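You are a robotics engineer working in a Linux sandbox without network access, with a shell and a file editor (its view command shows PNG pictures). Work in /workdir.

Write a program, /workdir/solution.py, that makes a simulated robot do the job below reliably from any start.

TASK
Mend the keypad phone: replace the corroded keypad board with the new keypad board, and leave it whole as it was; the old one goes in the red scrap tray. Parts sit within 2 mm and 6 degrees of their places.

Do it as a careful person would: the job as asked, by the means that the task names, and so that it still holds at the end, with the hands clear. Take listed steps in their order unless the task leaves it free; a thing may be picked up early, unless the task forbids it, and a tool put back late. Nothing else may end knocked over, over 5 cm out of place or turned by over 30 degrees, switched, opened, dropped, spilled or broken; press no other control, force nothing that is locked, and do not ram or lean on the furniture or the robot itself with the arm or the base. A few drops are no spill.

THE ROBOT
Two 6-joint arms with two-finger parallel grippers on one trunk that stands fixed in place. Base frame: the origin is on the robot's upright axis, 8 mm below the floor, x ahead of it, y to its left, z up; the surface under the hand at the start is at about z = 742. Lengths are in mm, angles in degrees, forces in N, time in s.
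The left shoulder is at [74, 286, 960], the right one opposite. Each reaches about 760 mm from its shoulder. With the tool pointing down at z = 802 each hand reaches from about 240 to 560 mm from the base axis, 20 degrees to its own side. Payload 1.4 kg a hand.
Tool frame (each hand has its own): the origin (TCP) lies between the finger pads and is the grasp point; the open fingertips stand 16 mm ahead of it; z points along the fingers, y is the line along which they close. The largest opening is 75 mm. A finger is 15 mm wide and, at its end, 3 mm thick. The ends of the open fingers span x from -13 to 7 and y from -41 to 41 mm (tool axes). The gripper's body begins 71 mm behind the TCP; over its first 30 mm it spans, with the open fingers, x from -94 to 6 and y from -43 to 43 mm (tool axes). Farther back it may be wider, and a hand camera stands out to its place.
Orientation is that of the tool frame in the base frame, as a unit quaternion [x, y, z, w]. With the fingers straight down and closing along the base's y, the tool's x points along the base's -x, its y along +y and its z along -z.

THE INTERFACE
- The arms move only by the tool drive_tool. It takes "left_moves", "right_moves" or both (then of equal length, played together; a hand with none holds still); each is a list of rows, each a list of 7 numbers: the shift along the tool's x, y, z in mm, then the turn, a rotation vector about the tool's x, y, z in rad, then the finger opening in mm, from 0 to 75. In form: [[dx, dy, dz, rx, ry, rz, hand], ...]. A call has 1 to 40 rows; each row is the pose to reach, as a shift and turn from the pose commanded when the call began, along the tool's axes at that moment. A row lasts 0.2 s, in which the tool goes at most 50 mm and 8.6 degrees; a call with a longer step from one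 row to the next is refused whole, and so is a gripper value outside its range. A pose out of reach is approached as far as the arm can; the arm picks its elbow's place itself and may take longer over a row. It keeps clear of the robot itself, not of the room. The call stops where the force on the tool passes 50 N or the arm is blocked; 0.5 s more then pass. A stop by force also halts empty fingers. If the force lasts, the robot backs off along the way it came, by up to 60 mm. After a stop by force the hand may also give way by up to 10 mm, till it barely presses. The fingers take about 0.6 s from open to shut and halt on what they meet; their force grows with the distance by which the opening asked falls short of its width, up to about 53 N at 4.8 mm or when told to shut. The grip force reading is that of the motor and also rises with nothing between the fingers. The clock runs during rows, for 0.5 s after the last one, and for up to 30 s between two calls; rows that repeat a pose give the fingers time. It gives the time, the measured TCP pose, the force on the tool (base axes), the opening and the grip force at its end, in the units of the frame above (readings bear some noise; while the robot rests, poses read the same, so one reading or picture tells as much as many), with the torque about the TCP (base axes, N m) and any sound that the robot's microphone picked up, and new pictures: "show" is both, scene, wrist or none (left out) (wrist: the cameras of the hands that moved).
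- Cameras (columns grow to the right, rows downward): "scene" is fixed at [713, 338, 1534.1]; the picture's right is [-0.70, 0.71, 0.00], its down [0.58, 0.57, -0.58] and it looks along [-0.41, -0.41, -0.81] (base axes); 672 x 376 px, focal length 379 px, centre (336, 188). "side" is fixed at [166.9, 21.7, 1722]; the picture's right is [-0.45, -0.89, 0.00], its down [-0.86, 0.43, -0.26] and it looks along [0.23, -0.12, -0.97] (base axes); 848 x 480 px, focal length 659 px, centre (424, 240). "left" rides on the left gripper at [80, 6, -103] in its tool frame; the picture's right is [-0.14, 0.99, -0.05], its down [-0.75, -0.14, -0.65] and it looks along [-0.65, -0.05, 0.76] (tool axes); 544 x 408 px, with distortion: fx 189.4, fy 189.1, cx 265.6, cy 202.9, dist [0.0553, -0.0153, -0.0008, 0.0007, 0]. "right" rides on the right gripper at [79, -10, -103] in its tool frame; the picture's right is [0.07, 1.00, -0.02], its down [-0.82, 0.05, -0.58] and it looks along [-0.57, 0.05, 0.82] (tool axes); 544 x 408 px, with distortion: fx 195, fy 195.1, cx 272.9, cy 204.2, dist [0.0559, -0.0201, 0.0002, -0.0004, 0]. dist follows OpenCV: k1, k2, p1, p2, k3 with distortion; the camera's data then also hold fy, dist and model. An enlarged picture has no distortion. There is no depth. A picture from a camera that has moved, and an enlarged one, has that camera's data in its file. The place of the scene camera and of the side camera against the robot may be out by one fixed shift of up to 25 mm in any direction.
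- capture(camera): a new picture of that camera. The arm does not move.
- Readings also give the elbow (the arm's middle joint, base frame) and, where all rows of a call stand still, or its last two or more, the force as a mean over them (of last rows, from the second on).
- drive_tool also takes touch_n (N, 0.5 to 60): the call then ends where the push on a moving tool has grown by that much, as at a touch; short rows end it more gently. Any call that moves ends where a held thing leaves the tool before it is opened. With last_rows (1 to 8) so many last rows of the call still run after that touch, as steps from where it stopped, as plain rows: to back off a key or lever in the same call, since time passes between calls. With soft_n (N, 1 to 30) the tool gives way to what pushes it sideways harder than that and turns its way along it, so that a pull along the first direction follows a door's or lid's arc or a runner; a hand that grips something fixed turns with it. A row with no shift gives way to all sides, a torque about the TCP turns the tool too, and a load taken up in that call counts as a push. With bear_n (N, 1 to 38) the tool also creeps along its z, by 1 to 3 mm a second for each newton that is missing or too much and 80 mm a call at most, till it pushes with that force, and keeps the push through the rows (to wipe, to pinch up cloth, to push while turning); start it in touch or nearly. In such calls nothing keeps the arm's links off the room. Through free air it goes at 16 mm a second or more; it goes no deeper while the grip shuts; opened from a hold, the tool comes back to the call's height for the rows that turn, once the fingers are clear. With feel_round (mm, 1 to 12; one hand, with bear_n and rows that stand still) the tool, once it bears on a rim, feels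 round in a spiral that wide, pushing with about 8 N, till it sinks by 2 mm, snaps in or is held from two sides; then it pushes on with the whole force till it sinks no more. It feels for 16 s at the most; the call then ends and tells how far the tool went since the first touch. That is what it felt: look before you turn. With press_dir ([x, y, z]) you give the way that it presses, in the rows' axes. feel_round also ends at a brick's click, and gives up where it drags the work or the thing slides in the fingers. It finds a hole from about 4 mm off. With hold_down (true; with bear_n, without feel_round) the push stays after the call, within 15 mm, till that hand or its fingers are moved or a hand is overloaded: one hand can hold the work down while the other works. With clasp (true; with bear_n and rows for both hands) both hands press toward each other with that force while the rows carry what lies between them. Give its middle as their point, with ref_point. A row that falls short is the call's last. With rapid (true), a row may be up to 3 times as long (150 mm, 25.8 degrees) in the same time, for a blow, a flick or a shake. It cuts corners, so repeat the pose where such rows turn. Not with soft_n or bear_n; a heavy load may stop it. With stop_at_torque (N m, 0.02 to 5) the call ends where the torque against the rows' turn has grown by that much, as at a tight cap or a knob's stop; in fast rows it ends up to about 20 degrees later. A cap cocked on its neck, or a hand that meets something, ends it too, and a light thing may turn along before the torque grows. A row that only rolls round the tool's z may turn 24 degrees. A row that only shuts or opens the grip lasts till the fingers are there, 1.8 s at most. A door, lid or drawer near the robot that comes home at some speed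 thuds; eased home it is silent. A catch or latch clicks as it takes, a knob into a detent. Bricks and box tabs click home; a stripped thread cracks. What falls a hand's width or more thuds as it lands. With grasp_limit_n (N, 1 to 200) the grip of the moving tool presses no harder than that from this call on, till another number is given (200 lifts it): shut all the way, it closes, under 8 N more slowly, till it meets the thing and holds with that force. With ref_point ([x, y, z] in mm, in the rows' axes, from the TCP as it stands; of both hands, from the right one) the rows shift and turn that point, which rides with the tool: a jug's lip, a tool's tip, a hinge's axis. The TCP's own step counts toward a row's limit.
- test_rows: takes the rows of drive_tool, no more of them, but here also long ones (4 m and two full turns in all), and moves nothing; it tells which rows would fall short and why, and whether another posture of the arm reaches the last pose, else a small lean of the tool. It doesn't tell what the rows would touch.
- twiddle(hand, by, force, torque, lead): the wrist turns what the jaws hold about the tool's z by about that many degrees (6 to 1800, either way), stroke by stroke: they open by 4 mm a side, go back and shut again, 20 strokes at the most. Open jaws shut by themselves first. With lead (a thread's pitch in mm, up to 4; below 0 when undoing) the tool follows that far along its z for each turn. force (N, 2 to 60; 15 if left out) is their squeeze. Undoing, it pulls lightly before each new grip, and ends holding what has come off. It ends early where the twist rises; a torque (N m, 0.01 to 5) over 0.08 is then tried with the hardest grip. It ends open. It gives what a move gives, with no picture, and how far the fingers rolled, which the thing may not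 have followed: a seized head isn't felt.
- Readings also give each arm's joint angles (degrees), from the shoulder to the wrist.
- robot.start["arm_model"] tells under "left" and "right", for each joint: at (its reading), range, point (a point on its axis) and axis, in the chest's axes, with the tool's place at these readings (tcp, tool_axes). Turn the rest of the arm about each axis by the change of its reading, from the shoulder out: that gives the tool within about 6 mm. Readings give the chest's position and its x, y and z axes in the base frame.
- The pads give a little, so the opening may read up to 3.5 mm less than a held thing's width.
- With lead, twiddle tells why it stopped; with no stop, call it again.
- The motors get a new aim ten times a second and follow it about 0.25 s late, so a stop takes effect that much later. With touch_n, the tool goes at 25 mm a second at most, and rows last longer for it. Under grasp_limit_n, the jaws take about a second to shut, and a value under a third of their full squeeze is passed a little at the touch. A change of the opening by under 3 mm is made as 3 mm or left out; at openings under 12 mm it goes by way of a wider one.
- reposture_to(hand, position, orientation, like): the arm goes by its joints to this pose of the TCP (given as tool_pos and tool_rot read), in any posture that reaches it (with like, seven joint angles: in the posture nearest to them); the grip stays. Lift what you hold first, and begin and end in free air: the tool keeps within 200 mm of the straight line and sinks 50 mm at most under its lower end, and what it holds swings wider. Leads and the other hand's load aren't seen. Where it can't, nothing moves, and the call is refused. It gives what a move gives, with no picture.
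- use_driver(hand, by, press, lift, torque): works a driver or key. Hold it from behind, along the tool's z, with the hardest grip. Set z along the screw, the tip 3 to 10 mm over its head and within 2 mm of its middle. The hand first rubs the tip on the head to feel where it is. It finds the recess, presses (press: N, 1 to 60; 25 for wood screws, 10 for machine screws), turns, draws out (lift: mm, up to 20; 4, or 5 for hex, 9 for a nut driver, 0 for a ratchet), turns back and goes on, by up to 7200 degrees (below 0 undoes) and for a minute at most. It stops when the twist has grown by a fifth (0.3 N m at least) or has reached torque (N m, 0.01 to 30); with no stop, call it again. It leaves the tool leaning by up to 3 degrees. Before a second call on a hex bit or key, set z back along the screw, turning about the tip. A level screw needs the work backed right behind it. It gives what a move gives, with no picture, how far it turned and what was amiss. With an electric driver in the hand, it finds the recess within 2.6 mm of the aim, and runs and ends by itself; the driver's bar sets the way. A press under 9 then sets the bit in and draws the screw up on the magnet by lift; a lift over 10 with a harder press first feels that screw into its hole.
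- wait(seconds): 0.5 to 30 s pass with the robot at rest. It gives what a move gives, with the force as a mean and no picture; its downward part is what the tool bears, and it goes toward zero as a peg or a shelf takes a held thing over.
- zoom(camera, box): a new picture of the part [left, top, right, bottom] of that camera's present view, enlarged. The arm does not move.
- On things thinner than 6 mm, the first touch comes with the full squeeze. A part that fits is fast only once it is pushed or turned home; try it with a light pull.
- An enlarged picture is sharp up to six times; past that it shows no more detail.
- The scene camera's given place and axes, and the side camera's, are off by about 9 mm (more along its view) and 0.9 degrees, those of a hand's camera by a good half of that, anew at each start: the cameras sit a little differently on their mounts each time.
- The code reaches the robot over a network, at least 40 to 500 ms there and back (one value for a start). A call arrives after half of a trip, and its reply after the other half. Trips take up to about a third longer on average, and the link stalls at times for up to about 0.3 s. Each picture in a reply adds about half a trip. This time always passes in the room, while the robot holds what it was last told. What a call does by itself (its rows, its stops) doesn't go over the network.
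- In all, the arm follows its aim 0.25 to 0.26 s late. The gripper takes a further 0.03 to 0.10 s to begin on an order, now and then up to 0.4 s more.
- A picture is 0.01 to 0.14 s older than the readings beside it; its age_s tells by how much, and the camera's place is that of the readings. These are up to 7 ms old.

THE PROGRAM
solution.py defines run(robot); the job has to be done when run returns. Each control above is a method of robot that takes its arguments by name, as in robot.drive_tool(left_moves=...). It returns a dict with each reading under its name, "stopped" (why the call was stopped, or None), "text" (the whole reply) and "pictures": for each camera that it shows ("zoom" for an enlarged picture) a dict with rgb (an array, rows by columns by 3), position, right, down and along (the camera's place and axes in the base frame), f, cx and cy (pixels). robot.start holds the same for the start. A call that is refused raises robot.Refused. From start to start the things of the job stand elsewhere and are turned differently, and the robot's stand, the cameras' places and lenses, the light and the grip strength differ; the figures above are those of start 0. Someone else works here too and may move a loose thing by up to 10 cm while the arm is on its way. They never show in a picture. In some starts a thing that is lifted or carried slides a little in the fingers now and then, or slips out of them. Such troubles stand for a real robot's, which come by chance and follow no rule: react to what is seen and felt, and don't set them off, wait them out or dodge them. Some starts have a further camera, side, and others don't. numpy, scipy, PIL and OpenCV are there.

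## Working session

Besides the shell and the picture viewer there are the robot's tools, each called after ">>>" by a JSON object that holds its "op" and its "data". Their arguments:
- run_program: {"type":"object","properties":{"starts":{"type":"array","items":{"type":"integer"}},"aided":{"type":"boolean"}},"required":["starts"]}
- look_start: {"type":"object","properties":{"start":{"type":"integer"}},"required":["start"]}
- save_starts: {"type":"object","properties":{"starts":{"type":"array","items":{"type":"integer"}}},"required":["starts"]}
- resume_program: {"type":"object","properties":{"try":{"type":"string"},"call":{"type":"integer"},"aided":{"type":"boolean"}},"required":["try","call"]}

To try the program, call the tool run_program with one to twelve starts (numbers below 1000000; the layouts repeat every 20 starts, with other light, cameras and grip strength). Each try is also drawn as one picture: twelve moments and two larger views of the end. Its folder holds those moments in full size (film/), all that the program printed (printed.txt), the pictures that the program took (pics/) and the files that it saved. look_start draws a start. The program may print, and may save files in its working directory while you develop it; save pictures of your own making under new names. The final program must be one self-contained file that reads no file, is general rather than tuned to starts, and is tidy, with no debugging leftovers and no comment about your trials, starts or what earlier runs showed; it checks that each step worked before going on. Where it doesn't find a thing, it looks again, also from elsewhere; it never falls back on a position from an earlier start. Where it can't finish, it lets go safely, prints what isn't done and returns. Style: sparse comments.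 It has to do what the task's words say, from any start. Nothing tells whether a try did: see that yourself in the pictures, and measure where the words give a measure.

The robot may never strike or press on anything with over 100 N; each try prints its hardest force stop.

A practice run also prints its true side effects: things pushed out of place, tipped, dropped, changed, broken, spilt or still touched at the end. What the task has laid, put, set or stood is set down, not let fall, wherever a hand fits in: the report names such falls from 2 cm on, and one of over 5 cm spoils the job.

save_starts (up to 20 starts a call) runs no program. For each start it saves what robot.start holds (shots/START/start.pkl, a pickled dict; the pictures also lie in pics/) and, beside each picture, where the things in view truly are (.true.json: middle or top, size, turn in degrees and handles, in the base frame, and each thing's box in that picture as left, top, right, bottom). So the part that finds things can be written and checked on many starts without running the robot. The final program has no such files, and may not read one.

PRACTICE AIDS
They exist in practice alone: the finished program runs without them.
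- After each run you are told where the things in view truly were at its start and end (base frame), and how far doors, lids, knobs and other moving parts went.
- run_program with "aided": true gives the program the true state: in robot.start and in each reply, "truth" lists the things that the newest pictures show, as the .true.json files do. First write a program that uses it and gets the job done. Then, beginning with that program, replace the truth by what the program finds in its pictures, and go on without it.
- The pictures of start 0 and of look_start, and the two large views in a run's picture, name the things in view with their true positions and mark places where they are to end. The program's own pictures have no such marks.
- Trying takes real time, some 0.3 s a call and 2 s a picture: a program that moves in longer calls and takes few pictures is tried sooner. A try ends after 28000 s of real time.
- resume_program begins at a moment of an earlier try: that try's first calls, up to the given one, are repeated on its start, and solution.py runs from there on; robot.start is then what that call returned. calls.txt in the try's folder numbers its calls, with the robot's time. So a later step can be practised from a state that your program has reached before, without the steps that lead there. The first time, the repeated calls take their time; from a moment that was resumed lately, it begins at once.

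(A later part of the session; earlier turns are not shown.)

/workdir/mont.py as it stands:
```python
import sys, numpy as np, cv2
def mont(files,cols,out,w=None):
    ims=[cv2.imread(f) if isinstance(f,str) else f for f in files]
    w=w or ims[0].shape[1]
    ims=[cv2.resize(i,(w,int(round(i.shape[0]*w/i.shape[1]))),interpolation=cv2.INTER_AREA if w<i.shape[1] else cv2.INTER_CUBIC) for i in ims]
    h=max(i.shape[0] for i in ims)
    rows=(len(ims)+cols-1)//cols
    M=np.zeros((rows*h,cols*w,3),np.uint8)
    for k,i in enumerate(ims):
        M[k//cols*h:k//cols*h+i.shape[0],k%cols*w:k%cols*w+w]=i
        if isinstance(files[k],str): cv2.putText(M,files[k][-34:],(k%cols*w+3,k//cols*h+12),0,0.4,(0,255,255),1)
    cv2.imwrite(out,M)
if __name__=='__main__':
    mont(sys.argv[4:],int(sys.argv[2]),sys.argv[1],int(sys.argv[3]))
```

```bash
cd /workdir && for s in 4 12; do grep -n "pull_cover" -A48 runs/025_start$s/printed.txt | head -52 | cut -c1-170; done; python3 mont.py view/a.png 2 1600 runs/025_start0/v014.jpg runs/025_start0/v015.jpg runs/025_start0/v016.jpg runs/025_start0/v017.jpg
```

```text
49:> pull_cover t 68
50-> stance right (42.5,0.0,18.2 y0.0 t12.0) (252.0,-63.7,782.0 y47.5 t40.0)
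51-    go r (324.9,-80.1,805.6 y-5.3 t12.0) err [-0.2  0.2 -0.4] [ 0.1 -0.1  0. ] short -0.4 F [-1.1 -1.5 -0.5] se
52-   v013 r phone holder r 4 q 0.94 [-1.9  0.1 -0.9  0.2  0.3  0.2] (280.6,-76.0,743.8 y-5.0 t0.4)
53-   v013 r front cover r 4 q 0.94 [ 0.   0.1 -0.2  0.4 -0.1 -0. ] (282.5,-76.2,751.1 y-5.3 t0.4)
54-     in holder front cover [ 0.   0.1 -0.2  0.4 -0.1 -0. ] [0.1 0.4]
55-    go r (324.9,-80.1,775.3 y-5.3 t12.0) err [-0.9 -0.5  0.6] [-0.1 -0.   0. ] short 0.5 F [ 0.4 -0.1 -0.9] se
56-   v014 r phone holder r 4 q 0.95 [-0.3 -0.8  0.4  0.2  0.  -0.2] (282.1,-77.0,745.2 y-5.5 t0.2)
57-   v014 r front cover r 4 q 0.95 [-0.  -0.   0.1 -0.1  0.   0. ] (282.5,-76.2,751.1 y-5.3 t0.3)
58-     in holder front cover [-0.   0.  -0.1  0.3 -0.1 -0. ] [0.1 0.3]
59-    go r (324.9,-80.1,769.3 y-5.3 t12.0) err [-0.  -0.3  0.1] [ 0.   0.2 -0.3] short 0.0 F [-0.2  0.2 -0.4] se
60-   fingers 60.0 60.1
61-    go l (246.8,-33.1,814.0 y47.5 t40.0) err [ 1.  -1.5  0.3] [-0.  0. -0.] short 0.4 F [ 2.1 -1.6 -0.7] se
62-   v015 l phone holder r 4 q 0.77 [-0.7  0.6  7.2  0.1 -0.8  1.1] (281.9,-75.6,751.9 y-4.1 t0.8)
63-    go l (252.0,-63.7,790.0 y47.5 t40.0) err [-0.8  0.3  0.2] [-0.   0.1  0.2] short 0.2 F [-0.2 -0.6  0.1] se
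64-    go l (252.0,-63.7,781.0 y47.5 t40.0) err [-1.9  0.1  2.8] [-0.1  0.3  0.2] short 2.7 F [-1.1  1.6  2.9] to
65-   bear left 14 [-0.7  0.2  9.4]
66-   fingers 0 51.1
67-   !! 106 right pop None [ 2.4  0.8 -0.6]
68-    go r (324.5,-79.9,775.3 y-5.0 t12.2) err [ 1.1  0.6 -2.9] [0.1 0.1 0.1] short -2.9 F [ 2.4  0.8 -0.6] to
69-    go r (324.5,-80.0,779.3 y-5.0 t12.2) err [ 1.7  0.1 -5.6] [ 0.9 -0.5  0.1] short -5.7 F [ 2.2  1.9 -1.4] to
70-    go r (324.5,-80.0,783.3 y-5.0 t12.2) err [ 2.1 -0.3 -8.7] [ 1.5 -1.   0.3] short -8.7 F [ 2.1  1.5 -2.2] to
71-    go r (324.5,-80.0,787.3 y-5.0 t12.2) err [  2.2  -0.6 -11.9] [ 1.3 -1.1  0.4] short -11.9 F [ 2.2  3.7 -5.4] to
72-    go r (324.5,-79.9,778.3 y-5.0 t12.2) err [ 2.1 -0.5 -3.9] [ 1.2 -1.1  0.4] short -3.9 F [ 1.1  1.  -1.4] to
73-   bear left 0 [ 0.1  0.4 -1.7]
74-    go l (287.5,94.0,876.7 y-5.3 t10.0) err [ 6.6 -6.7  6.5] [ 4.2 -1.7 -1.4] short 6.9 F [ 1.4 -0.6  0. ] 
75-    go l (250.0,400.0,926.7 y0.0 t0.0) err [  4.1  -5.7 -16. ] [ 4.5 -2.4 -0.4] short -16.5 F [-1.1 -0.3 -0.3] 
76-    go r (324.5,-79.9,780.3 y-5.0 t12.2) err [ 0.9  0.5 -1. ] [-0.  -0.2  0.2] short -1.0 F [ 0.4  2.  -0.7] seto
77-   v016 r front cover r 4 q 0.88 [-0.4  0.2 -0.2  0.1 -0.   0.2] (283.0,-75.3,760.8 y-5.4 t0.5)
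78-   v016 r phone holder r 4 q 0.42 [ 0.1  0.1  0.2  0.  -0.   0.1] (282.6,-76.1,744.9 y-5.1 t0.0)
79-   v016 r phone holder r 25 q 0.42 [ 0.1  0.1  0.2  0.  -0.   0.1] (282.6,-76.1,744.9 y-5.1 t0.0)
80-   v016 r phone holder r 12 q 0.38 [ 0.1  0.1  0.2  0.  -0.   0.1] (282.6,-76.1,744.9 y-5.1 t0.0)
81-Snag: the holder isn't seen.
82-> empty_hands t 128
83-> put_on_table right (267.9,-180.3,736.7 y-5.4 t0.0) t 130
84-    go r (310.4,-184.3,773.0 y-5.3 t12.2) err [ 0.9  0.5 -0.5] [-0.  -0.4 -0. ] short -0.5 F [0.1 0.3 0. ] se
85-   v017 r front cover r 4 q 0.87 [-0.   0.   0.   0.3 -0.  -0. ] (269.0,-179.8,753.9 y-5.4 t0.5)
86-    go r (310.4,-184.2,753.0 y-5.4 t12.3) err [ 5.6  2.5 10. ] [-0.7 -1.6 -0.3] short 10.4 F [-1.  -0.1  1.3] seto
87-    go r (310.4,-184.2,762.4 y-5.4 t12.3) err [0.9 0.8 1.7] [-0.2 -0.2 -0.1] short 1.8 F [-0.4  0.3  0. ] tose
88-   fingers 63.1 63.0
89-    go r (311.5,-183.6,806.7 y-5.3 t12.0) err [-0.5  0.2 -0.1] [0.  0.2 0. ] short -0.1 F [-0.9 -0.2 -0.2] se
90-   v018 r front cover r 4 q 0.98 [ 0.2  2.7 -8.5  0.3  0.5  0.9] (269.3,-176.8,737.3 y-4.3 t0.6)
91-> take_off front cover t 150
92-> take_off mid frame t 150
93-> pick mid frame right 0 0 t 150
94-    go r (283.5,-76.3,798.4 y-5.3 t0.0) err [ 0.4 -0.3  0.7] [-0.1  0.1  0. ] short 0.7 F [0.3 0.5 0.1] se
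95-   v019 r phone holder r 4 q 0.91 [ 2.8  2.1  1.8  0.3 -0.3 -0.3] (285.4,-74.4,746.5 y-5.6 t0.4)
96-   v019 r mid frame r 4 q 0.89 [-0.2 -0.2 -0.2  0.  -0.1 -0.3] (282.3,-76.4,756.8 y-5.5 t0.1)
97-     in holder mid frame [-0.2 -0.2 -0.2  0.  -0.1 -0.3] [0.5 0.2]
49:> pull_cover t 74
50-> stance right (40.7,0.0,20.0 y0.0 t0.0) (341.8,-6.8,771.1 y30.3 t55.0)
51-    go r (415.7,-25.3,799.5 y-5.5 t0.0) err [ 0.1 -0.6  0.3] [ 0.  -0.1 -0.2] short 0.3 F [-0.5 -0.9 -1.4] se
52-   v013 r phone holder r 4 q 0.95 [-0.2 -0.1 -0.1  0.3 -0.1  0.1] (374.9,-21.5,736.8 y-5.4 t0.3)
53-   v013 r front cover r 4 q 0.95 [-0.   0.   0.1 -0.1  0.2  0. ] (375.1,-21.4,743.5 y-5.5 t0.2)
54-     in holder front cover [-0.   0.   0.1 -0.1  0.2  0. ] [0.1 0.3]
55-    go r (415.6,-25.3,769.5 y-5.5 t0.0) err [-0.6 -1.1  0. ] [0.2 0.4 0.2] short 0.0 F [-3.9 -2.2 -0.1] se
56-   v014 r phone holder r 4 q 0.94 [-0.4 -1.  -0.8 -0.2  0.2 -0.1] (374.6,-22.4,736.1 y-5.7 t0.3)
57-   v014 r front cover r 4 q 0.94 [ 0.  -0.1 -0.   0.1 -0.  -0.1] (375.1,-21.5,743.5 y-5.6 t0.2)
58-     in holder front cover [-0.  -0.1  0.1 -0.1  0.1 -0. ] [0.1 0.2]
59-    go r (415.6,-25.4,763.5 y-5.6 t0.0) err [0.4 1.6 0.4] [-0.2 -0.2 -0. ] short 0.3 F [-1.2  0.1  0.7] se
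60-   fingers 60.0 60.0
61-    go l (336.7,23.8,803.1 y30.3 t55.0) err [ 0.4 -0.2 -1.5] [ 0.1  0.  -0.2] short -1.5 F [ 0.2 -0.5 -0.5] se
62-   v015 l phone holder r 4 q 0.76 [ 1.1  0.2  1.8  0.7 -0.1  1. ] (376.3,-21.3,738.7 y-4.5 t0.7)
63-    go l (341.8,-6.8,779.1 y30.3 t55.0) err [-0.3  0.2 -0.5] [-0.1  0.   0.2] short -0.5 F [-0.3  0.  -0.5] se
64-    go l (341.8,-6.8,770.1 y30.3 t55.0) err [-1.7  1.3  1.9] [-0.4  0.1  0. ] short 1.8 F [-1.3  0.6  1.7] to
65-   bear left 14 [-1.6  1.5 12. ]
66-   fingers 0 50.7
67-   !! 114 right pop None [4.1 3.1 0.1]
68-    go r (416.2,-23.9,769.9 y-5.5 t0.3) err [ 0.3  0.1 -3.4] [ 0.3  0.4 -0.1] short -3.4 F [4.1 3.1 0.1] to
69-    go r (416.2,-23.9,773.9 y-5.5 t0.3) err [ 0.1 -0.5 -6.1] [ 0.6 -0.3  0.1] short -6.1 F [ 4.   3.2 -0.6] to
70-    go r (416.2,-23.9,777.9 y-5.5 t0.3) err [ 0.4  1.1 -9.3] [ 1.  -0.4 -0.1] short -9.3 F [ 5.4  3.  -2.5] to
71-    go r (416.2,-23.9,781.9 y-5.5 t0.3) err [  1.2   0.2 -11.9] [ 1.2 -0.7  0.2] short -12.0 F [ 4.8  3.3 -2.6] to
72-    go r (416.2,-23.9,772.9 y-5.5 t0.3) err [-0.1  0.2 -4.5] [ 1.1 -0.4  0.1] short -4.5 F [ 0.4  1.1 -0.8] to
73-   bear left 0 [ 0.1  0.  -1.1]
74-    go l (380.8,148.8,868.9 y-5.5 t10.0) err [-2.1  0.5 -4.5] [ 0.4  0.4 -0.6] short -4.5 F [ 0.  -0.3 -1.6] 
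75-    go l (250.0,400.0,918.9 y0.0 t0.0) err [ 0.1 -0.3 -3.1] [0.2 0.1 0.2] short -3.0 F [-0.3  0.  -1. ] 
76-    go r (416.2,-23.9,774.9 y-5.5 t0.3) err [-1.3 -0.6 -1.3] [ 0.3  0.3 -0.1] short -1.3 F [-1.1 -1.  -0.5] seto
77-   v016 r front cover r 4 q 0.80 [ 0.5  1.6  0.2  0.6 -0.6  0.1] (374.3,-20.7,753.6 y-5.3 t0.3)
78-   v016 r phone holder r 4 q 0.00 [ 0.   1.1  0.8  0.1 -0.2  0.1] (375.2,-20.3,737.7 y-5.4 t0.2)
79-   v016 r phone holder r 25 q 0.00 [-0.   1.1  0.8  0.1 -0.2  0.1] (375.2,-20.3,737.7 y-5.4 t0.2)
80-   v016 r phone holder r 12 q 0.00 [ 0.   1.1  0.8  0.1 -0.2  0.1] (375.2,-20.3,737.7 y-5.4 t0.2)
81-Snag: the holder isn't seen.
82-> empty_hands t 136
83-> put_on_table right (360.0,-125.4,728.9 y-5.3 t0.0) t 139
84-    go r (400.7,-129.2,766.8 y-5.4 t0.4) err [-0.8  0.5  0.2] [-0.   0.1 -0.1] short 0.2 F [-0.5 -0.5 -0.4] se
85-   v017 r front cover r 4 q 0.80 [-0.2 -0.1  0.3 -0.6  0.1 -0.1] (358.9,-125.2,747.5 y-5.3 t0.6)
86-    go r (400.9,-129.2,746.5 y-5.3 t0.3) err [1.5 1.9 3. ] [-0.3 -0.4 -0.3] short 3.0 F [-1.2 -1.4  2.8] seto
87-    go r (400.9,-129.2,748.5 y-5.3 t0.3) err [2.7 1.6 1.6] [-0.3 -0.4  0.1] short 1.6 F [1.2 1.3 1.8] tose
88-   fingers 63.0 63.0
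89-    go r (403.2,-127.9,798.9 y-5.5 t0.4) err [ 0.2  0.3 -0. ] [-0.1  0.   0. ] short -0.0 F [ 0.7  1.3 -0.1] se
90-   v018 r front cover r 4 q 0.97 [ 0.3  0.  -0.   0.1  0.3 -0.1] (363.2,-123.7,730.2 y-5.5 t0.4)
91-> take_off front cover t 160
92-> take_off mid frame t 160
93-> pick mid frame right 0 0 t 160
94-    go r (376.1,-21.5,790.5 y-5.5 t0.0) err [ 0.4 -0.2  0. ] [ 0.1 -0.   0.1] short 0.0 F [ 0.3 -0.9 -0.1] se
95-   v019 r phone holder r 4 q 0.89 [ 0.6  1.9  0.8  0.3 -0.1  0.2] (375.9,-19.6,737.7 y-5.3 t0.3)
96-   v019 r mid frame r 4 q 0.89 [-0.3 -0.3  0.1  0.   0.2  0. ] (374.8,-21.7,749.3 y-5.5 t0.2)
97-     in holder mid frame [-0.3 -0.3  0.1  0.   0.2  0. ] [0.4 0.4]
```

View /workdir/view/a.png

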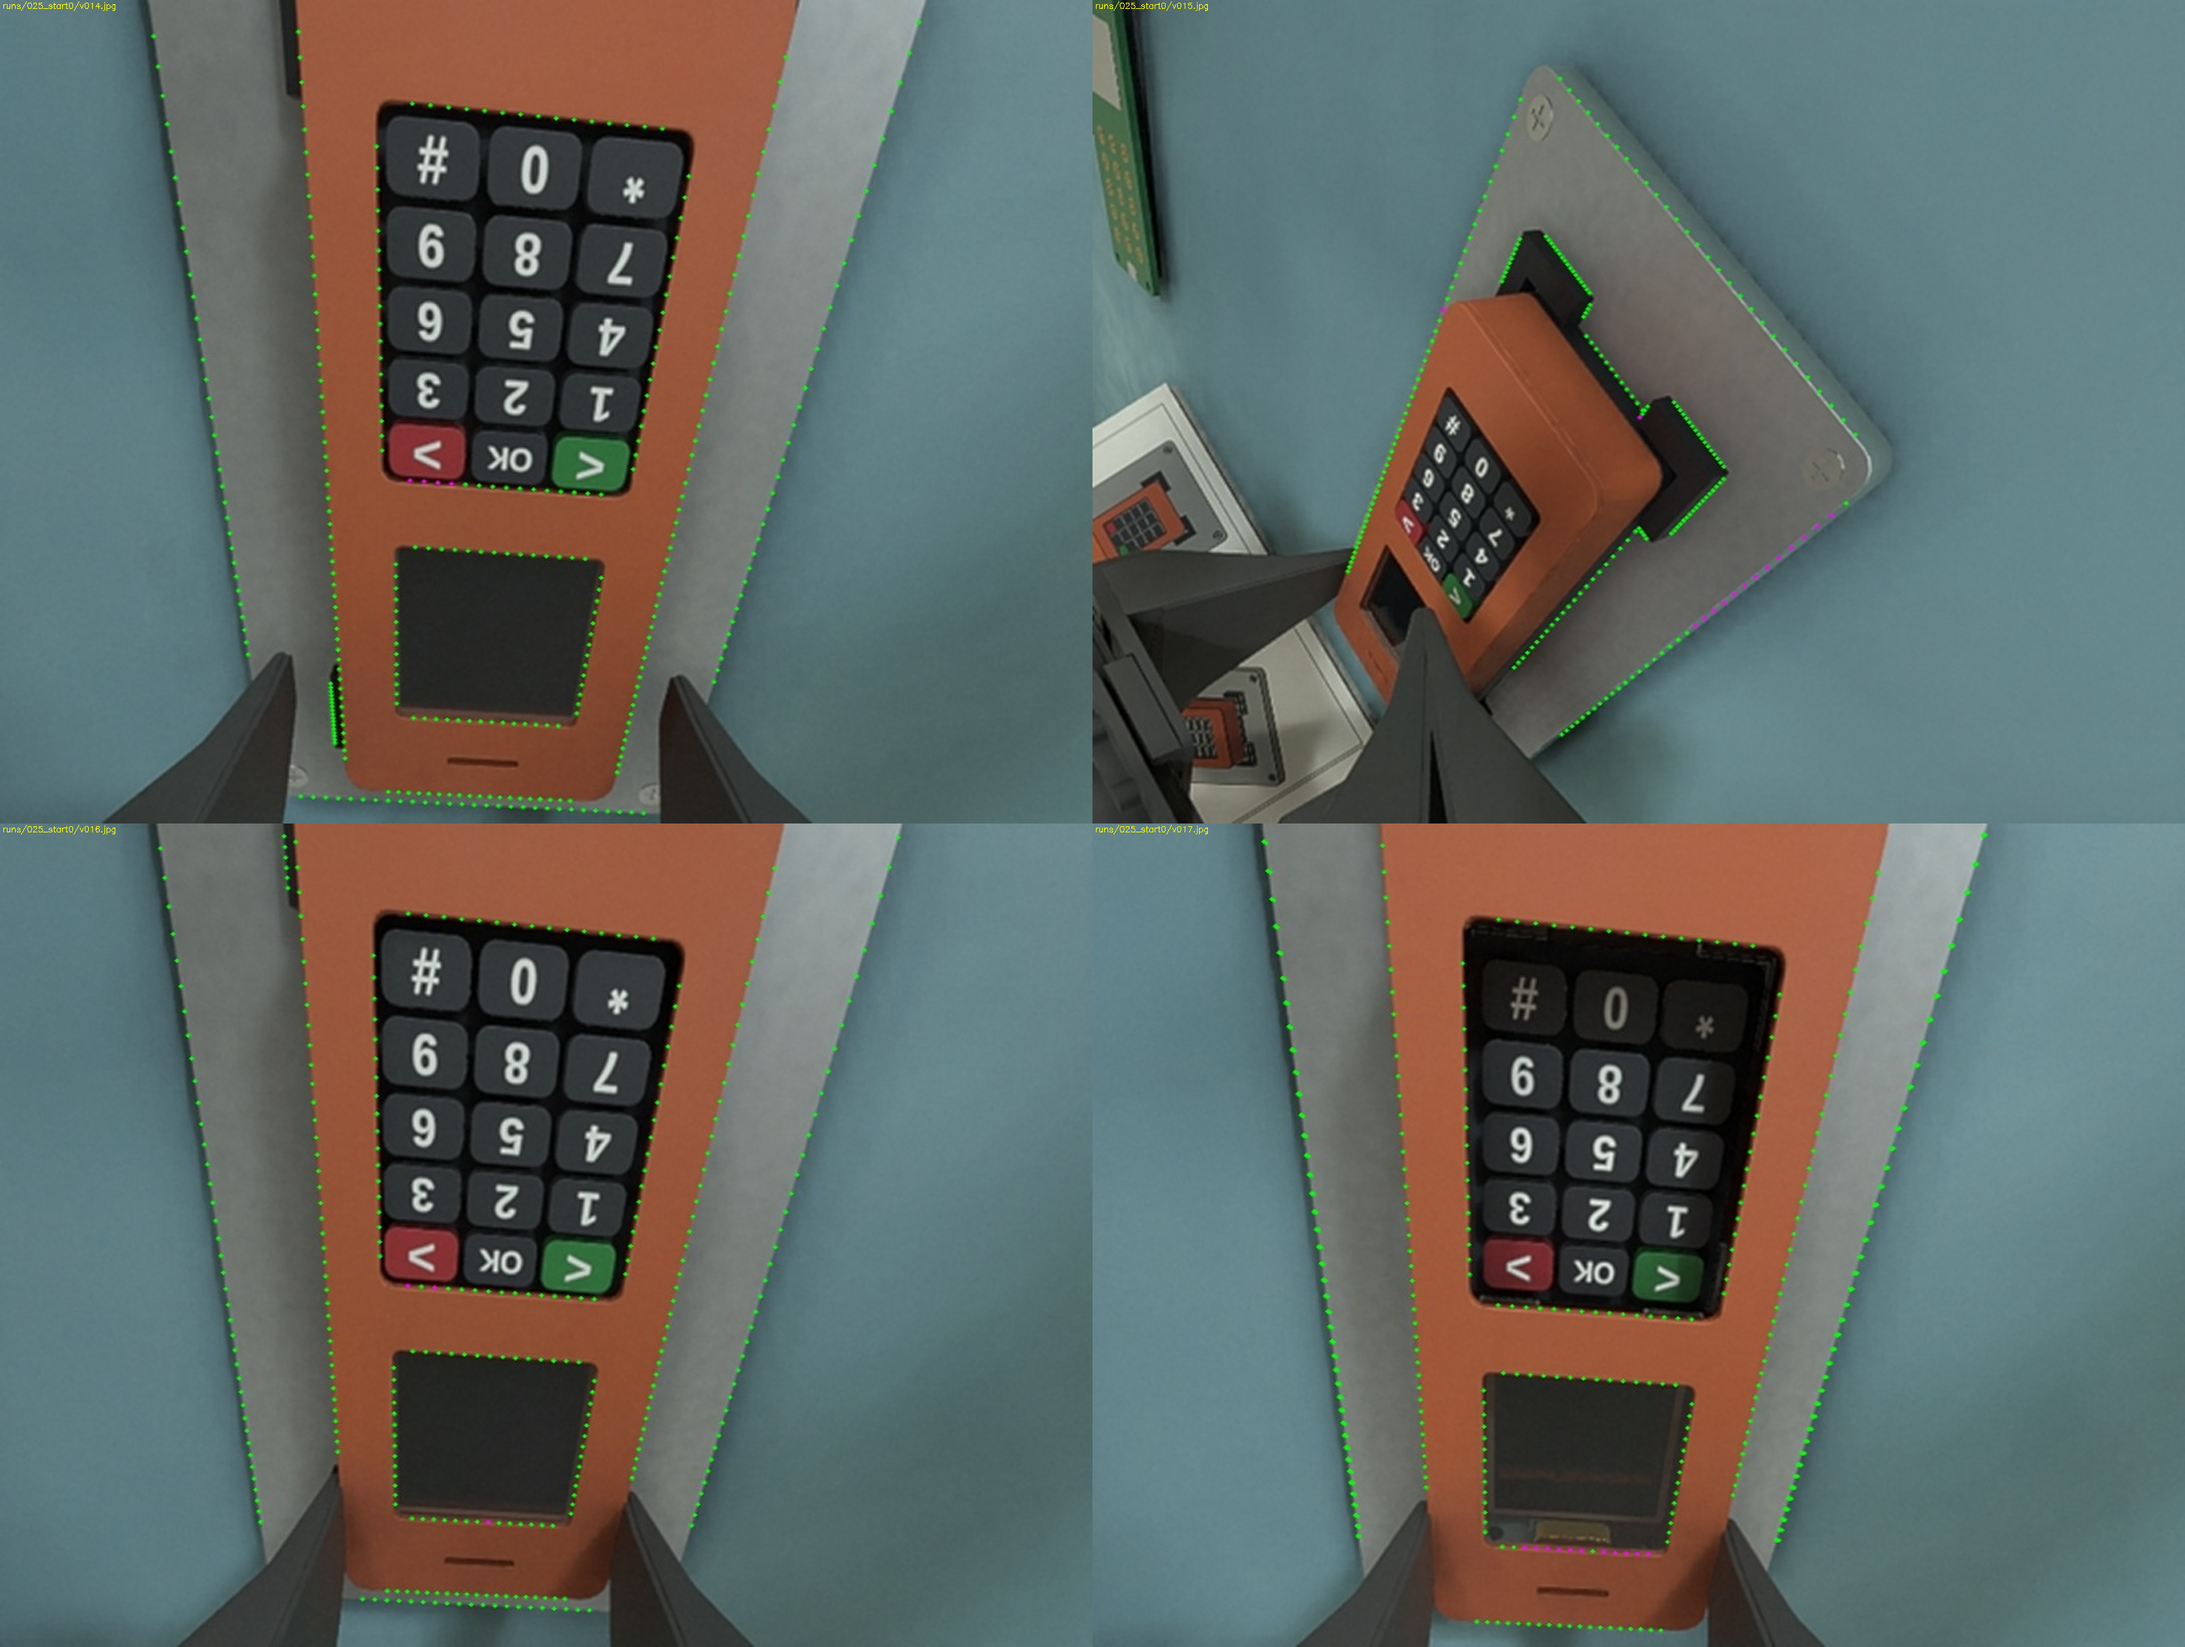

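```bash
cd /workdir && sed -n 111,400p runs/025_start0/printed.txt | grep -v "phone holder r 4 q 0.[89]" | cut -c1-135 | head -190
```

```text
   v021 r mid frame r 4 q 0.86 [-0.  -0.  -0.  -0.2 -0.  -0. ] (408.9,-88.5,758.8 y-8.5 t0.2)
     in holder mid frame [-0.2 -0.4  0.1 -0.2  0.1 -0. ] [0.4 0.3]
    go r (409.9,-88.6,772.8 y-8.5 t0.0) err [0.6 0.7 0.3] [-0.  -0.2  0.2] short 0.3 F [2.5 2.  0.2] se
   fingers 0 44.8
    go r (410.3,-87.5,783.0 y-8.7 t0.2) err [0.2 0.1 0.4] [-0.  -0.1  0. ] short 0.4 F [-0.6 -0.4 -0.3] shto
    go r (410.3,-87.5,788.3 y-8.7 t0.2) err [ 0.2 -0.6  0.6] [-0.1  0.   0.1] short 0.6 F [ 1.6  1.  -0.8] se
   v022 r mid frame r 4 q 0.89 [-0.9  1.3  0.   0.3 -0.2  0.1] (408.4,-87.6,774.7 y-8.5 t0.3)
     in holder mid frame [ 0.  -0.8 15.9 -0.   0.  -0.1] [ 0.9 15.9]
> put_on_table right (419.7,16.4,738.1 y-8.6 t0.0) t 198
    go r (421.8,16.0,770.2 y-8.9 t0.0) err [-3.1 -1.4 -4.4] [ 0.6  0.5 -0.3] short -4.2 F [-4.8 -3.3 -0.1] se
   v023 r mid frame r 4 q 0.94 [ 0.  -0.  -0.1  0.  -0.1 -0. ] (416.4,14.9,751.6 y-8.3 t0.7)
    go r (421.8,16.1,750.4 y-8.9 t0.1) err [3.9 2.6 7.6] [-0.8 -0.6 -0.1] short 7.3 F [-1.1 -0.6 -0.8] seto
    go r (421.8,16.1,756.7 y-8.9 t0.1) err [1.5 1.4 2.1] [-0.5 -0.3  0.1] short 1.9 F [ 2.5  1.3 -0.2] tose
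   fingers 56.8 56.8
    go r (422.8,17.2,808.1 y-8.9 t0.3) err [-0.3 -0.5 -3. ] [0.  0.1 0.1] short -3.0 F [ 2.2  2.3 -0.8] se
   v024 r mid frame r 4 q 0.97 [-0.4 -0.6 -2.3 -0.3 -0.4  0.1] (420.7,17.4,742.2 y-8.7 t0.7)
> scrap corroded board t 218
> search scrap tray t 218
    go r (250.0,-400.0,928.1 y0.0 t0.0) err [-0.4  2.1 -3.5] [-0.3  0.3  0.1] short -3.4 F [ 0.2 -0.2 -1.2] 
    go l (480.2,199.1,924.7 y-8.5 t5.0) err [0.2 0.8 3.7] [ 0.5 -0.8  0. ] short 3.6 F [-4.7  1.8 -1.9] 
> spot left scrap tray t 228
   v025 l scrap tray r 14 q 0.95 [-1.4 -0.4 -6.   0.   0.   0.4] (502.1,192.8,738.1 y-13.6 t0.0)
> pick corroded board left 15 0 t 228
    go l (407.6,-87.9,797.8 y-8.5 t15.0) err [ 1.   0.3 -0.5] [-0.   0.1 -0.2] short -0.5 F [-2.3  3.3 -1.1] se
   v026 l corroded board r 4 q 0.89 [-0.   0.2  0.  -0.   0.1 -0.2] (409.2,-87.9,755.3 y-8.7 t0.1)
     in holder corroded board [-0.   0.2  0.  -0.   0.1 -0.2] [0.4 0.1]
    go l (407.6,-87.7,777.3 y-8.7 t15.0) err [-1.   0.   1.8] [0.1 0.1 0.1] short 1.8 F [ 0.6 -1.3  0.3] se
   v027 l corroded board r 4 q 0.92 [-0.  -0.  -0.  -0.1  0.  -0. ] (409.2,-87.9,755.3 y-8.7 t0.1)
     in holder corroded board [-0.   0.2 -0.  -0.1  0.1 -0.2] [0.4 0.2]
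    go l (407.6,-87.7,771.3 y-8.7 t15.0) err [ 0.5 -1.   1.9] [ 0.2 -0.4  0. ] short 1.9 F [ 0.8 -1.7  0.9] se
    go l (407.6,-87.7,771.3 y-8.7 t15.0) err [ 0.5 -2.   1.7] [ 0.4 -0.2 -0. ] short 1.7 F [ 0.8 -2.3  1.1] se
    go l (407.6,-87.7,771.3 y-8.7 t15.0) err [ 1.6 -1.4  1.5] [ 0.4 -0.3  0. ] short 1.6 F [ 2.1 -2.3  1.4] se
   fingers 0 42.6
    go l (407.3,-87.8,785.3 y-8.7 t15.2) err [-2.7  1.7 -4.1] [-0.6  0.5 -0. ] short -4.3 F [-2.9  3.2  0.4] shto
    go l (407.3,-87.8,791.2 y-8.7 t15.2) err [-0.7  1.7 -4.9] [-0.6  0.3 -0. ] short -5.0 F [ 1.1 -0.9 -0.5] se
   v028 l corroded board r 4 q 0.90 [-0.2 -0.1  0.2  0.4 -0.   0.3] (408.2,-86.1,769.4 y-8.2 t0.9)
     in holder corroded board [-1.9  1.3 13.9  0.7  0.5  0.1] [ 2.4 14.7]
> put_in_tray left (502.1,192.8,741.6 y-13.6 t0.0) t 263
    go l (500.5,193.3,794.4 y-13.9 t15.3) err [-1.9  0.3 -1.7] [ 0.   0.4 -0.1] short -1.8 F [-1.2  0.9  0.1] se
   v029 l corroded board r 4 q 0.80 [-0.   0.1  0.1 -0.1  0.1 -0.1] (500.1,193.2,776.1 y-13.6 t0.6)
   v029 l scrap tray r 4 q 0.92 [-1.1  3.7  0.   0.   0.   0.3] (501.9,196.7,738.1 y-13.3 t0.0)
    go l (500.2,197.0,756.3 y-13.5 t15.4) err [-0.7  0.6  0.9] [-0.3  0.  -0.1] short 0.9 F [-2.5  0.6  0.7] seto
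    go l (500.2,197.0,752.3 y-13.5 t15.4) err [ 2.8 -1.1  4.5] [-0.2 -0.5  0.2] short 4.6 F [-0.6 -0.7  2.5] seto
    go l (500.2,197.0,755.9 y-13.5 t15.4) err [-1.   0.5  1.4] [-0.2 -0.1  0.2] short 1.3 F [-1.6  0.9  0.1] tose
   fingers 54.6 54.6
    go l (499.4,197.3,808.1 y-13.7 t15.4) err [0.6 0.8 1.1] [-0.2  0.   0. ] short 1.1 F [ 1.3 -1.5  0.8] se
   v030 l corroded board r 4 q 0.56 [ 0.8  0.3 -0.4 -0.1  0.5 -0.1] (501.8,197.3,740.2 y-13.5 t0.5)
   v030 l corroded board r 14 q 0.56 [ 0.8  0.3 -0.4 -0.1  0.5 -0.1] (501.8,197.3,740.2 y-13.5 t0.5)
> install new board t 290
> pick new board right 0 180 t 290
    go l (250.0,400.0,928.1 y0.0 t0.0) err [ 4.2 -0.6 -0.1] [-0.2 -0.5 -0.2] short 0.0 F [1.6 0.6 0.8] 
    go r (414.9,-343.2,784.9 y9.8 t0.0) err [1.9 1.6 1.4] [-0.4 -0.5  0.1] short 1.2 F [-0.5 -0.4  0.1] se
   v031 r new board r 4 q 0.91 [ 3.6  2.6  0.4  0.6 -0.3 -0.4] (410.7,-346.5,744.1 y-170.6 t0.8)
    go r (411.7,-346.3,785.3 y9.4 t0.0) err [0.1 1.7 1.3] [-0.2 -0.2 -0.3] short 1.2 F [-0.6  1.1  0.5] se
   v032 r new board r 4 q 0.94 [-0.1  0.2  0.2 -0.   0.   0.1] (410.9,-346.6,744.3 y-170.5 t0.7)
    go r (411.9,-346.5,765.0 y9.5 t0.0) err [ 0.5 -0.4 -0.1] [-0.1  0.  -0.1] short -0.0 F [-1.1 -0.9  0.4] se
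   v033 r new board r 4 q 0.93 [ 0.5 -0.2 -0.2 -0.  -0.2 -0. ] (410.4,-346.5,744.1 y-170.5 t0.8)
    go r (411.4,-346.3,758.8 y9.5 t0.0) err [0.9 0.2 0. ] [-0.  -0.2  0.2] short -0.0 F [-0.3  0.1 -0.6] seto
   fingers 0 42.8
    go r (412.5,-345.9,788.9 y9.3 t0.2) err [-0.7  0.5 -0.9] [-0.1  0.1  0.1] short -0.9 F [-0.8 -1.4 -0.6] se
   v034 r new board r 4 q 0.92 [-0.3 -0.2 -0.   0.1  0.1 -0. ] (409.9,-345.7,773.2 y-170.7 t0.8)
> put_on_table right (299.1,-284.1,738.1 y81.5 t0.0) t 319
    go r (298.7,-285.8,771.0 y-98.6 t1.0) err [-0.3 -0.6 -0.3] [ 0.  -0.2 -0.1] short -0.2 F [ 0.2  1.  -0.6] se
   v035 r new board r 4 q 0.95 [-0. -0.  0. -0. -0.  0.] (298.8,-284.8,755.9 y81.6 t0.1)
    go r (298.6,-285.8,751.0 y-98.6 t1.0) err [ 2.8 -0.3  3.3] [-0.4 -0.   0.1] short 3.2 F [ 0.  -0.6  5.7] seto
    go r (298.6,-285.8,753.2 y-98.6 t1.0) err [0.3 0.8 1. ] [-0.1  0.3 -0.1] short 1.0 F [-0.6  0.   0.2] tose
   fingers 54.8 54.9
    go r (302.3,-285.5,808.1 y-98.4 t1.7) err [0.4 0.5 0.2] [-0.2  0.1 -0.1] short 0.2 F [ 0.7 -0.2 -0.3] se
   v036 r new board r 4 q 0.84 [-1.  -0.2 -1.7  0.6  0.9 -0. ] (299.5,-284.3,737.7 y81.6 t0.8)
> pick new board right 0 0 t 343
    go r (299.7,-283.3,778.9 y81.6 t0.0) err [1.  0.2 0.4] [ 0.  -0.1  0.2] short 0.4 F [-1.1 -0.3 -0.7] se
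   v037 r new board r 4 q 0.89 [-1.7 -2.5  0.8 -0.3 -0.3 -0.1] (301.8,-286.3,738.5 y81.5 t0.4)
    go r (302.0,-285.3,759.2 y81.5 t0.0) err [-0.3  0.1 -0.5] [-0.1 -0.  -0. ] short -0.5 F [0.8 0.  0. ] se
   v038 r new board r 4 q 0.92 [ 0.   0.  -0.  -0.1 -0.1 -0. ] (301.8,-286.3,738.5 y81.5 t0.3)
    go r (301.9,-285.3,753.2 y81.5 t0.0) err [0.4 0.5 1.6] [-0.   0.  -0.4] short 1.6 F [-0.5  0.4  0.8] seto
   fingers 0 42.6
    go r (302.0,-284.9,790.4 y81.7 t0.0) err [-0.1  0.2 -0.1] [-0.1  0.1  0. ] short -0.0 F [-1.4  0.1 -0.2] se
   v039 r new board r 4 q 0.96 [ 0.4  0.   0.  -0.  -0.   0.1] (301.8,-285.7,774.1 y81.6 t0.4)
> put_in_phone right (409.2,-88.2,755.3 y-8.5 t0.0) t 371
    go r (410.0,-88.3,788.6 y-8.3 t0.3) err [-0.3 -0.4 -1.6] [ 0.1 -0.1  0.1] short -1.6 F [-1.3  0.   0.7] se
   v040 r new board r 4 q 0.97 [-0.1 -0.   0.2  0.   0.1  0.1] (408.8,-88.6,771.0 y-8.5 t0.1)
     in holder new board [-0.8  0.3 15.9 -0.1 -0.1  0. ] [ 0.9 16. ]
    go r (410.1,-88.3,782.4 y-8.4 t0.4) err [ 1.3 -0.8  0.2] [-0.  -0.2  0.1] short 0.2 F [-1.6 -0.6  0.8] se
   v041 r new board r 4 q 0.97 [-0.2  0.1  0.4  0.3  0.5 -0.1] (410.4,-88.8,767.0 y-8.6 t0.4)
   v041 r phone holder r 4 q 0.78 [ 0.5 -0.5 -0.1 -0.2 -0.1 -0. ] (409.6,-88.7,746.1 y-8.5 t0.2)
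     in holder new board [ 0.8 -0.  11.7  0.5  0.4 -0.2] [ 0.9 12.3]
    go r (410.2,-88.3,781.9 y-8.3 t0.9) err [-1.2  0.4 -0.9] [ 0.3  0.1 -0.1] short -0.8 F [ 0.   0.6 -0.9] se
   v042 r new board r 4 q 0.98 [ 0.2 -0.1 -0.3 -0.3 -0.4  0.1] (408.1,-88.0,765.1 y-8.3 t0.6)
     in holder new board [-0.5 -0.8  9.6 -0.6 -0.4  0.1] [ 1.  10.2]
    go r (410.1,-88.3,782.2 y-8.4 t0.5) err [-0.4 -0.6  0.7] [-0.1  0.  -0.2] short 0.7 F [ 2.7  0.7 -0.1] se
   v043 r new board r 4 q 0.83 [-0.1  0.1  0.1  0.1  0.1 -0. ] (408.7,-88.7,767.1 y-8.3 t0.2)
   v043 r phone holder r 4 q 0.79 [ 0.6 -0.4  0.1  0.2 -0.  -0. ] (409.7,-88.7,746.3 y-8.5 t0.2)
     in holder new board [-1.  -0.1 11.7  0.   0.2  0.2] [ 1.1 11.9]
    go r (410.2,-88.4,782.1 y-8.3 t0.6) err [ 0.3 -0.   0.7] [-0.  -0.1  0. ] short 0.6 F [ 2.6  1.3 -0.2] se
   v044 r new board r 4 q 0.97 [ 0.1 -0.  -0.2 -0.  -0.1  0.1] (409.6,-88.2,766.8 y-8.4 t0.2)
     in holder new board [ 1.  -1.  11.4  0.  -0.2 -0.1] [ 1.5 11.6]
    go r (410.1,-88.3,782.3 y-8.4 t0.5) err [ 0.5 -0.5 -0.2] [-0.  -0.   0.1] short -0.2 F [ 1.3  1.  -0.7] se
   v045 r new board r 4 q 0.98 [-0.2  0.   0.3  0.1  0.3 -0.1] (409.5,-88.6,766.5 y-8.6 t0.3)
   v045 r phone holder r 4 q 0.78 [-0.  -0.5 -0.1 -0.1 -0.  -0. ] (409.0,-88.7,746.1 y-8.5 t0.1)
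     in holder new board [ 0.4  0.1 11.2  0.2  0.2 -0.1] [ 0.5 11.5]
    go r (410.2,-88.3,770.0 y-8.3 t0.8) err [-0.3 -0.1  1.5] [0.1 0.1 0. ] short 1.6 F [-1.4  0.  -1.4] shto
   v046 r new board r 4 q 0.94 [ 0.2 -0.  -0.3 -0.2 -0.2  0.1] (409.1,-88.4,755.6 y-8.4 t0.3)
   v046 r phone holder r 4 q 0.78 [-0.1 -0.4 -0.1 -0.1  0.1 -0.1] (409.0,-88.5,746.1 y-8.6 t0.2)
     in holder new board [ 0.   0.1  0.3 -0.1 -0.2  0.2] [0.3 0.6]
   fingers 54.6 54.6
    go r (411.3,-87.6,808.1 y-8.3 t0.9) err [-0.1  0.3 -0.7] [0.1 0.1 0.1] short -0.7 F [ 3.2  0.9 -1. ] se
   v047 r new board r 4 q 0.97 [ 0.1  0.  -0.3  0.2  0.2 -0. ] (409.3,-88.0,755.4 y-8.3 t0.0)
     in holder new board [ 0.1  0.1  0.   0.  -0.   0.2] [0.3 0.1]
> install mid frame t 411
> pick mid frame right 0 0 t 411
    go r (421.7,17.3,783.6 y-8.7 t0.0) err [-1.2 -0.2  1.4] [ 0.3  0.3 -0.1] short 1.6 F [-0.7 -0.1 -0.6] se
   v048 r mid frame r 4 q 0.95 [-0.5  0.5 -0.2  0.   0.1 -0.1] (420.3,18.0,742.0 y-8.7 t0.6)
    go r (421.3,17.8,762.0 y-8.7 t0.0) err [ 0.4 -0.2 -3.4] [-0. -0. -0.] short -3.4 F [ 6.2  4.5 -1.5] se
   v049 r mid frame r 4 q 0.92 [ 0.8  0.3 -0.3 -0.  -0.   0. ] (421.2,18.2,741.7 y-8.7 t0.6)
    go r (422.2,18.0,755.7 y-8.7 t0.0) err [1.2 0.4 2.3] [-0.3 -0.3 -0. ] short 2.1 F [-1.  -0.6  0.2] seto
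   fingers 0 44.8
    go r (423.3,18.5,790.5 y-8.7 t0.4) err [-0.6  0.9  0.6] [-0.   0.  -0.1] short 0.6 F [-0.6 -0.8 -0.9] se
   v050 r mid frame r 4 q 0.92 [-0.5  0.9  0.2 -0.1  0.  -0.3] (420.2,20.0,774.9 y-8.9 t0.6)
> put_in_phone right (409.2,-88.2,758.7 y-8.5 t0.0) t 432
    go r (411.8,-88.7,788.9 y-8.2 t0.3) err [-0.2 -0.7 -0. ] [-0.1  0.1 -0.1] short 0.0 F [-0.8 -0.2  0.1] se
   v051 r mid frame r 4 q 0.89 [-0.2 -0.1  0.2 -0.2  0.1  0. ] (408.8,-88.8,772.9 y-8.4 t0.2)
     in holder mid frame [-0.1 -0.6 14.2 -0.1  0.2  0.1] [ 0.6 14.5]
    go r (412.0,-88.7,782.7 y-8.2 t0.4) err [-0.   0.3  1.4] [ 0.  -0.1 -0.1] short 1.4 F [-1.2 -0.6 -0.3] se
   v052 r mid frame r 4 q 0.89 [ 0.1 -0.   0.   0.   0.1  0. ] (409.3,-87.9,768.2 y-8.4 t0.1)
     in holder mid frame [ 0.3  0.6  9.6  0.1 -0.1  0.1] [0.8 9.8]
    go r (411.9,-88.7,782.6 y-8.2 t0.3) err [ 0.9 -0.1  0.2] [ 0.1 -0.2 -0. ] short 0.2 F [ 0.5 -0.4 -0.5] se
   v053 r mid frame r 4 q 0.90 [-0.  0. -0.  0. -0.  0.] (410.0,-88.2,766.9 y-8.4 t0.2)
     in holder mid frame [ 0.5  0.1  8.2 -0.  -0.1 -0. ] [0.6 8.4]
    go r (411.9,-88.7,773.6 y-8.2 t0.3) err [0.  0.3 0.5] [-0.1 -0.  -0.1] short 0.5 F [1.8 0.8 0.5] shto
   v054 r mid frame r 4 q 0.84 [ 0.  -0.   0.  -0.1  0.1 -0. ] (409.2,-87.9,758.3 y-8.4 t0.1)
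   v054 r phone holder r 4 q 0.76 [-0.4  0.  -0.4  0.1 -0.   0. ] (408.7,-88.1,745.7 y-8.4 t0.1)
     in holder mid frame [ 0.5  0.3 -0.  -0.2  0.1  0.1] [0.6 0.2]
   fingers 56.8 56.6
    go r (412.1,-88.4,808.1 y-8.1 t0.3) err [ 0.4 -0.2 -0.3] [-0.   0.   0.2] short -0.3 F [2.1 1.3 1.2] se
   v055 r mid frame r 4 q 0.94 [-0.  -0.   0.1  0.1  0.1 -0. ] (409.6,-88.0,758.8 y-8.4 t0.2)
     in holder mid frame [ 0.5  0.2  0.1 -0.   0.2  0. ] [0.5 0.3]
> install front cover t 458
> pick front cover right 0 0 t 458
    go r (389.3,-192.3,794.4 y-8.1 t0.0) err [ 0.1  0.4 -0.2] [-0.2 -0.   0.1] short -0.3 F [ 1.  -0.5 -0.2] se
   v056 r front cover r 4 q 0.88 [-2.1  0.4 -0.2 -0.1 -0.2  0.2] (386.3,-191.5,738.1 y-8.0 t0.2)
    go r (387.2,-191.6,764.1 y-8.0 t0.0) err [0.1 0.3 0.8] [-0.   0.1  0.1] short 0.8 F [-2.2 -0.2  0. ] se
   v057 r front cover r 4 q 0.84 [-0.8  0.1 -0.2 -0.2  0.1 -0. ] (385.4,-191.2,737.9 y-8.0 t0.4)
    go r (386.4,-191.4,757.9 y-8.0 t0.0) err [-0.7 -0.3 -0.3] [ 0.1 -0.  -0.1] short -0.3 F [ 1.1  0.3 -0.1] se
   fingers 0 52.4
    go r (385.5,-191.3,793.8 y-7.8 t0.1) err [-0.7 -0.4 -0.1] [0.  0.1 0.1] short -0.1 F [ 1.5  0.7 -1.1] se
   v058 r front cover r 4 q 0.80 [ 0.3 -0.   0.   0.  -0.1  0. ] (384.9,-191.7,774.0 y-8.1 t0.4)
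> put_in_phone right (409.2,-88.2,752.8 y-8.5 t0.0) t 478
    go r (408.9,-88.2,798.5 y-8.2 t0.3) err [ 0.3 -0.8 -0.7] [ 0.1  0.  -0. ] short -0.7 F [ 0.4 -0.3 -0.3] se
   v059 r front cover r 4 q 0.79 [ 0.1  0.  -0.  -0.3  0.  -0. ] (409.5,-89.0,778.1 y-8.5 t0.3)
     in holder front cover [ 1.1 -1.4 25.4 -0.2 -0.1 -0.1] [ 1.9 25.6]
    go r (408.8,-88.3,792.5 y-8.2 t0.5) err [ 0.5  1.4 -0.2] [-0.1 -0.1 -0. ] short -0.3 F [-0.1  0.1 -0.3] se
   v060 r front cover r 4 q 0.80 [-0.3 -0.1  0.3 -0.2  0.1  0. ] (409.4,-86.8,773.0 y-8.4 t0.1)
     in holder front cover [-0.1  2.  19.9 -0.   0.1  0.2] [ 2.1 20.1]
    go r (409.0,-88.3,792.1 y-8.2 t0.8) err [-0.2 -0.5  0.4] [-0.  -0.1 -0.2] short 0.4 F [ 0.4  1.  -0.6] se
   v061 r front cover r 4 q 0.82 [ 0.   0.  -0.   0.2 -0.   0. ] (409.0,-88.6,773.2 y-8.3 t0.3)
     in holder front cover [ 0.1 -0.9 20.4  0.1 -0.1  0.1] [ 1.  20.5]
    go r (409.0,-88.2,792.2 y-8.2 t0.6) err [ 0.4 -0.7  0. ] [0.1 0.  0. ] short 0.0 F [ 0.4 -0.3 -0.5] se
   v062 r front cover r 4 q 0.80 [ 0.  0. -0. -0.  0.  0.] (409.6,-88.8,772.8 y-8.5 t0.1)
     in holder front cover [ 0.2 -0.2 20.  -0.1 -0.   0. ] [ 0.3 20.1]
    go r (409.0,-88.3,771.2 y-8.2 t0.6) err [0. 0. 2.] [-0.1  0.2 -0.2] short 2.0 F [0.8 0.2 1.3] shto
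   v063 r front cover r 4 q 0.81 [ 0.1  0.  -0.1  0.1 -0.1 -0. ] (409.2,-88.1,753.7 y-8.3 t0.2)
     in holder front cover [0.2 0.2 1.1 0.1 0.1 0.1] [0.4 1.2]
   fingers 64.4 64.4
    go r (409.6,-87.8,808.1 y-8.3 t0.8) err [0.1 0.5 0.2] [-0.  -0.1  0.1] short 0.1 F [2.2 1.2 0.1] se
   v064 r front cover r 4 q 0.87 [-0.1  0.   0.2 -0.4 -0.1  0.1] (409.3,-87.9,754.1 y-8.3 t0.3)
     in holder front cover [ 0.1  0.2  1.3 -0.3  0.   0.2] [0.4 1.5]
> press_cover t 509
    go r (414.1,-88.9,795.4 y-8.5 t0.0) err [-0.3 -0.3 -0.7] [0. 0. 0.] short -0.7 F [ 2.7  0.4 -0.1] se
   v065 r front cover r 4 q 0.85 [ 0.   0.2 -0.   0.2  0.1  0.2] (409.3,-87.8,754.1 y-8.2 t0.1)
     in holder front cover [ 0.1  0.4  1.3 -0.   0.1  0.3] [0.8 1.4]
    go r (414.1,-88.9,790.4 y-8.5 t0.0) err [-0.3  1.3  2.5] [-0.2  0.1 -0.2] short 2.5 F [-1.3 -1.1 -0.2] se
   !! 521 right snap None [ 0.4  0.2 -0.2]
    go r (414.1,-88.9,785.4 y-8.5 t0.0) err [1.4 0.7 1.9] [-0.1 -0.2 -0. ] short 1.9 F [ 0.4  0.2 -0.2] seto
   bear right 16 [ 0.   0.8 15.4]
   bear right 0 [ 0.6 -0.1  1.5]
    go r (414.1,-88.9,799.4 y-8.5 t0.0) err [-3.  -1.2 -9.3] [ 0.5  0.7 -0. ] short -9.0 F [ 1.4  0.4 -1.3] 
   fingers 75 75.0
   v066 r front cover r 4 q 0.79 [-0.3 -0.5 -1.1 -0.2 -0.1 -0.2] (409.0,-88.2,753.0 y-8.4 t0.2)
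     in holder front cover [-0.2 -0.   0.2 -0.2 -0.   0.1] [0.3 0.3]
The phone is mended and the corroded board is in the scrap tray.
    go r (250.0,-400.0,928.1 y0.0 t0.0) err [-1.9  0.8 -3.2] [0.  0.7 0.2] short -3.0 F [-0.8  0.4 -0.8] 
END t 533 cpu 8
                                                                                                                                       
```

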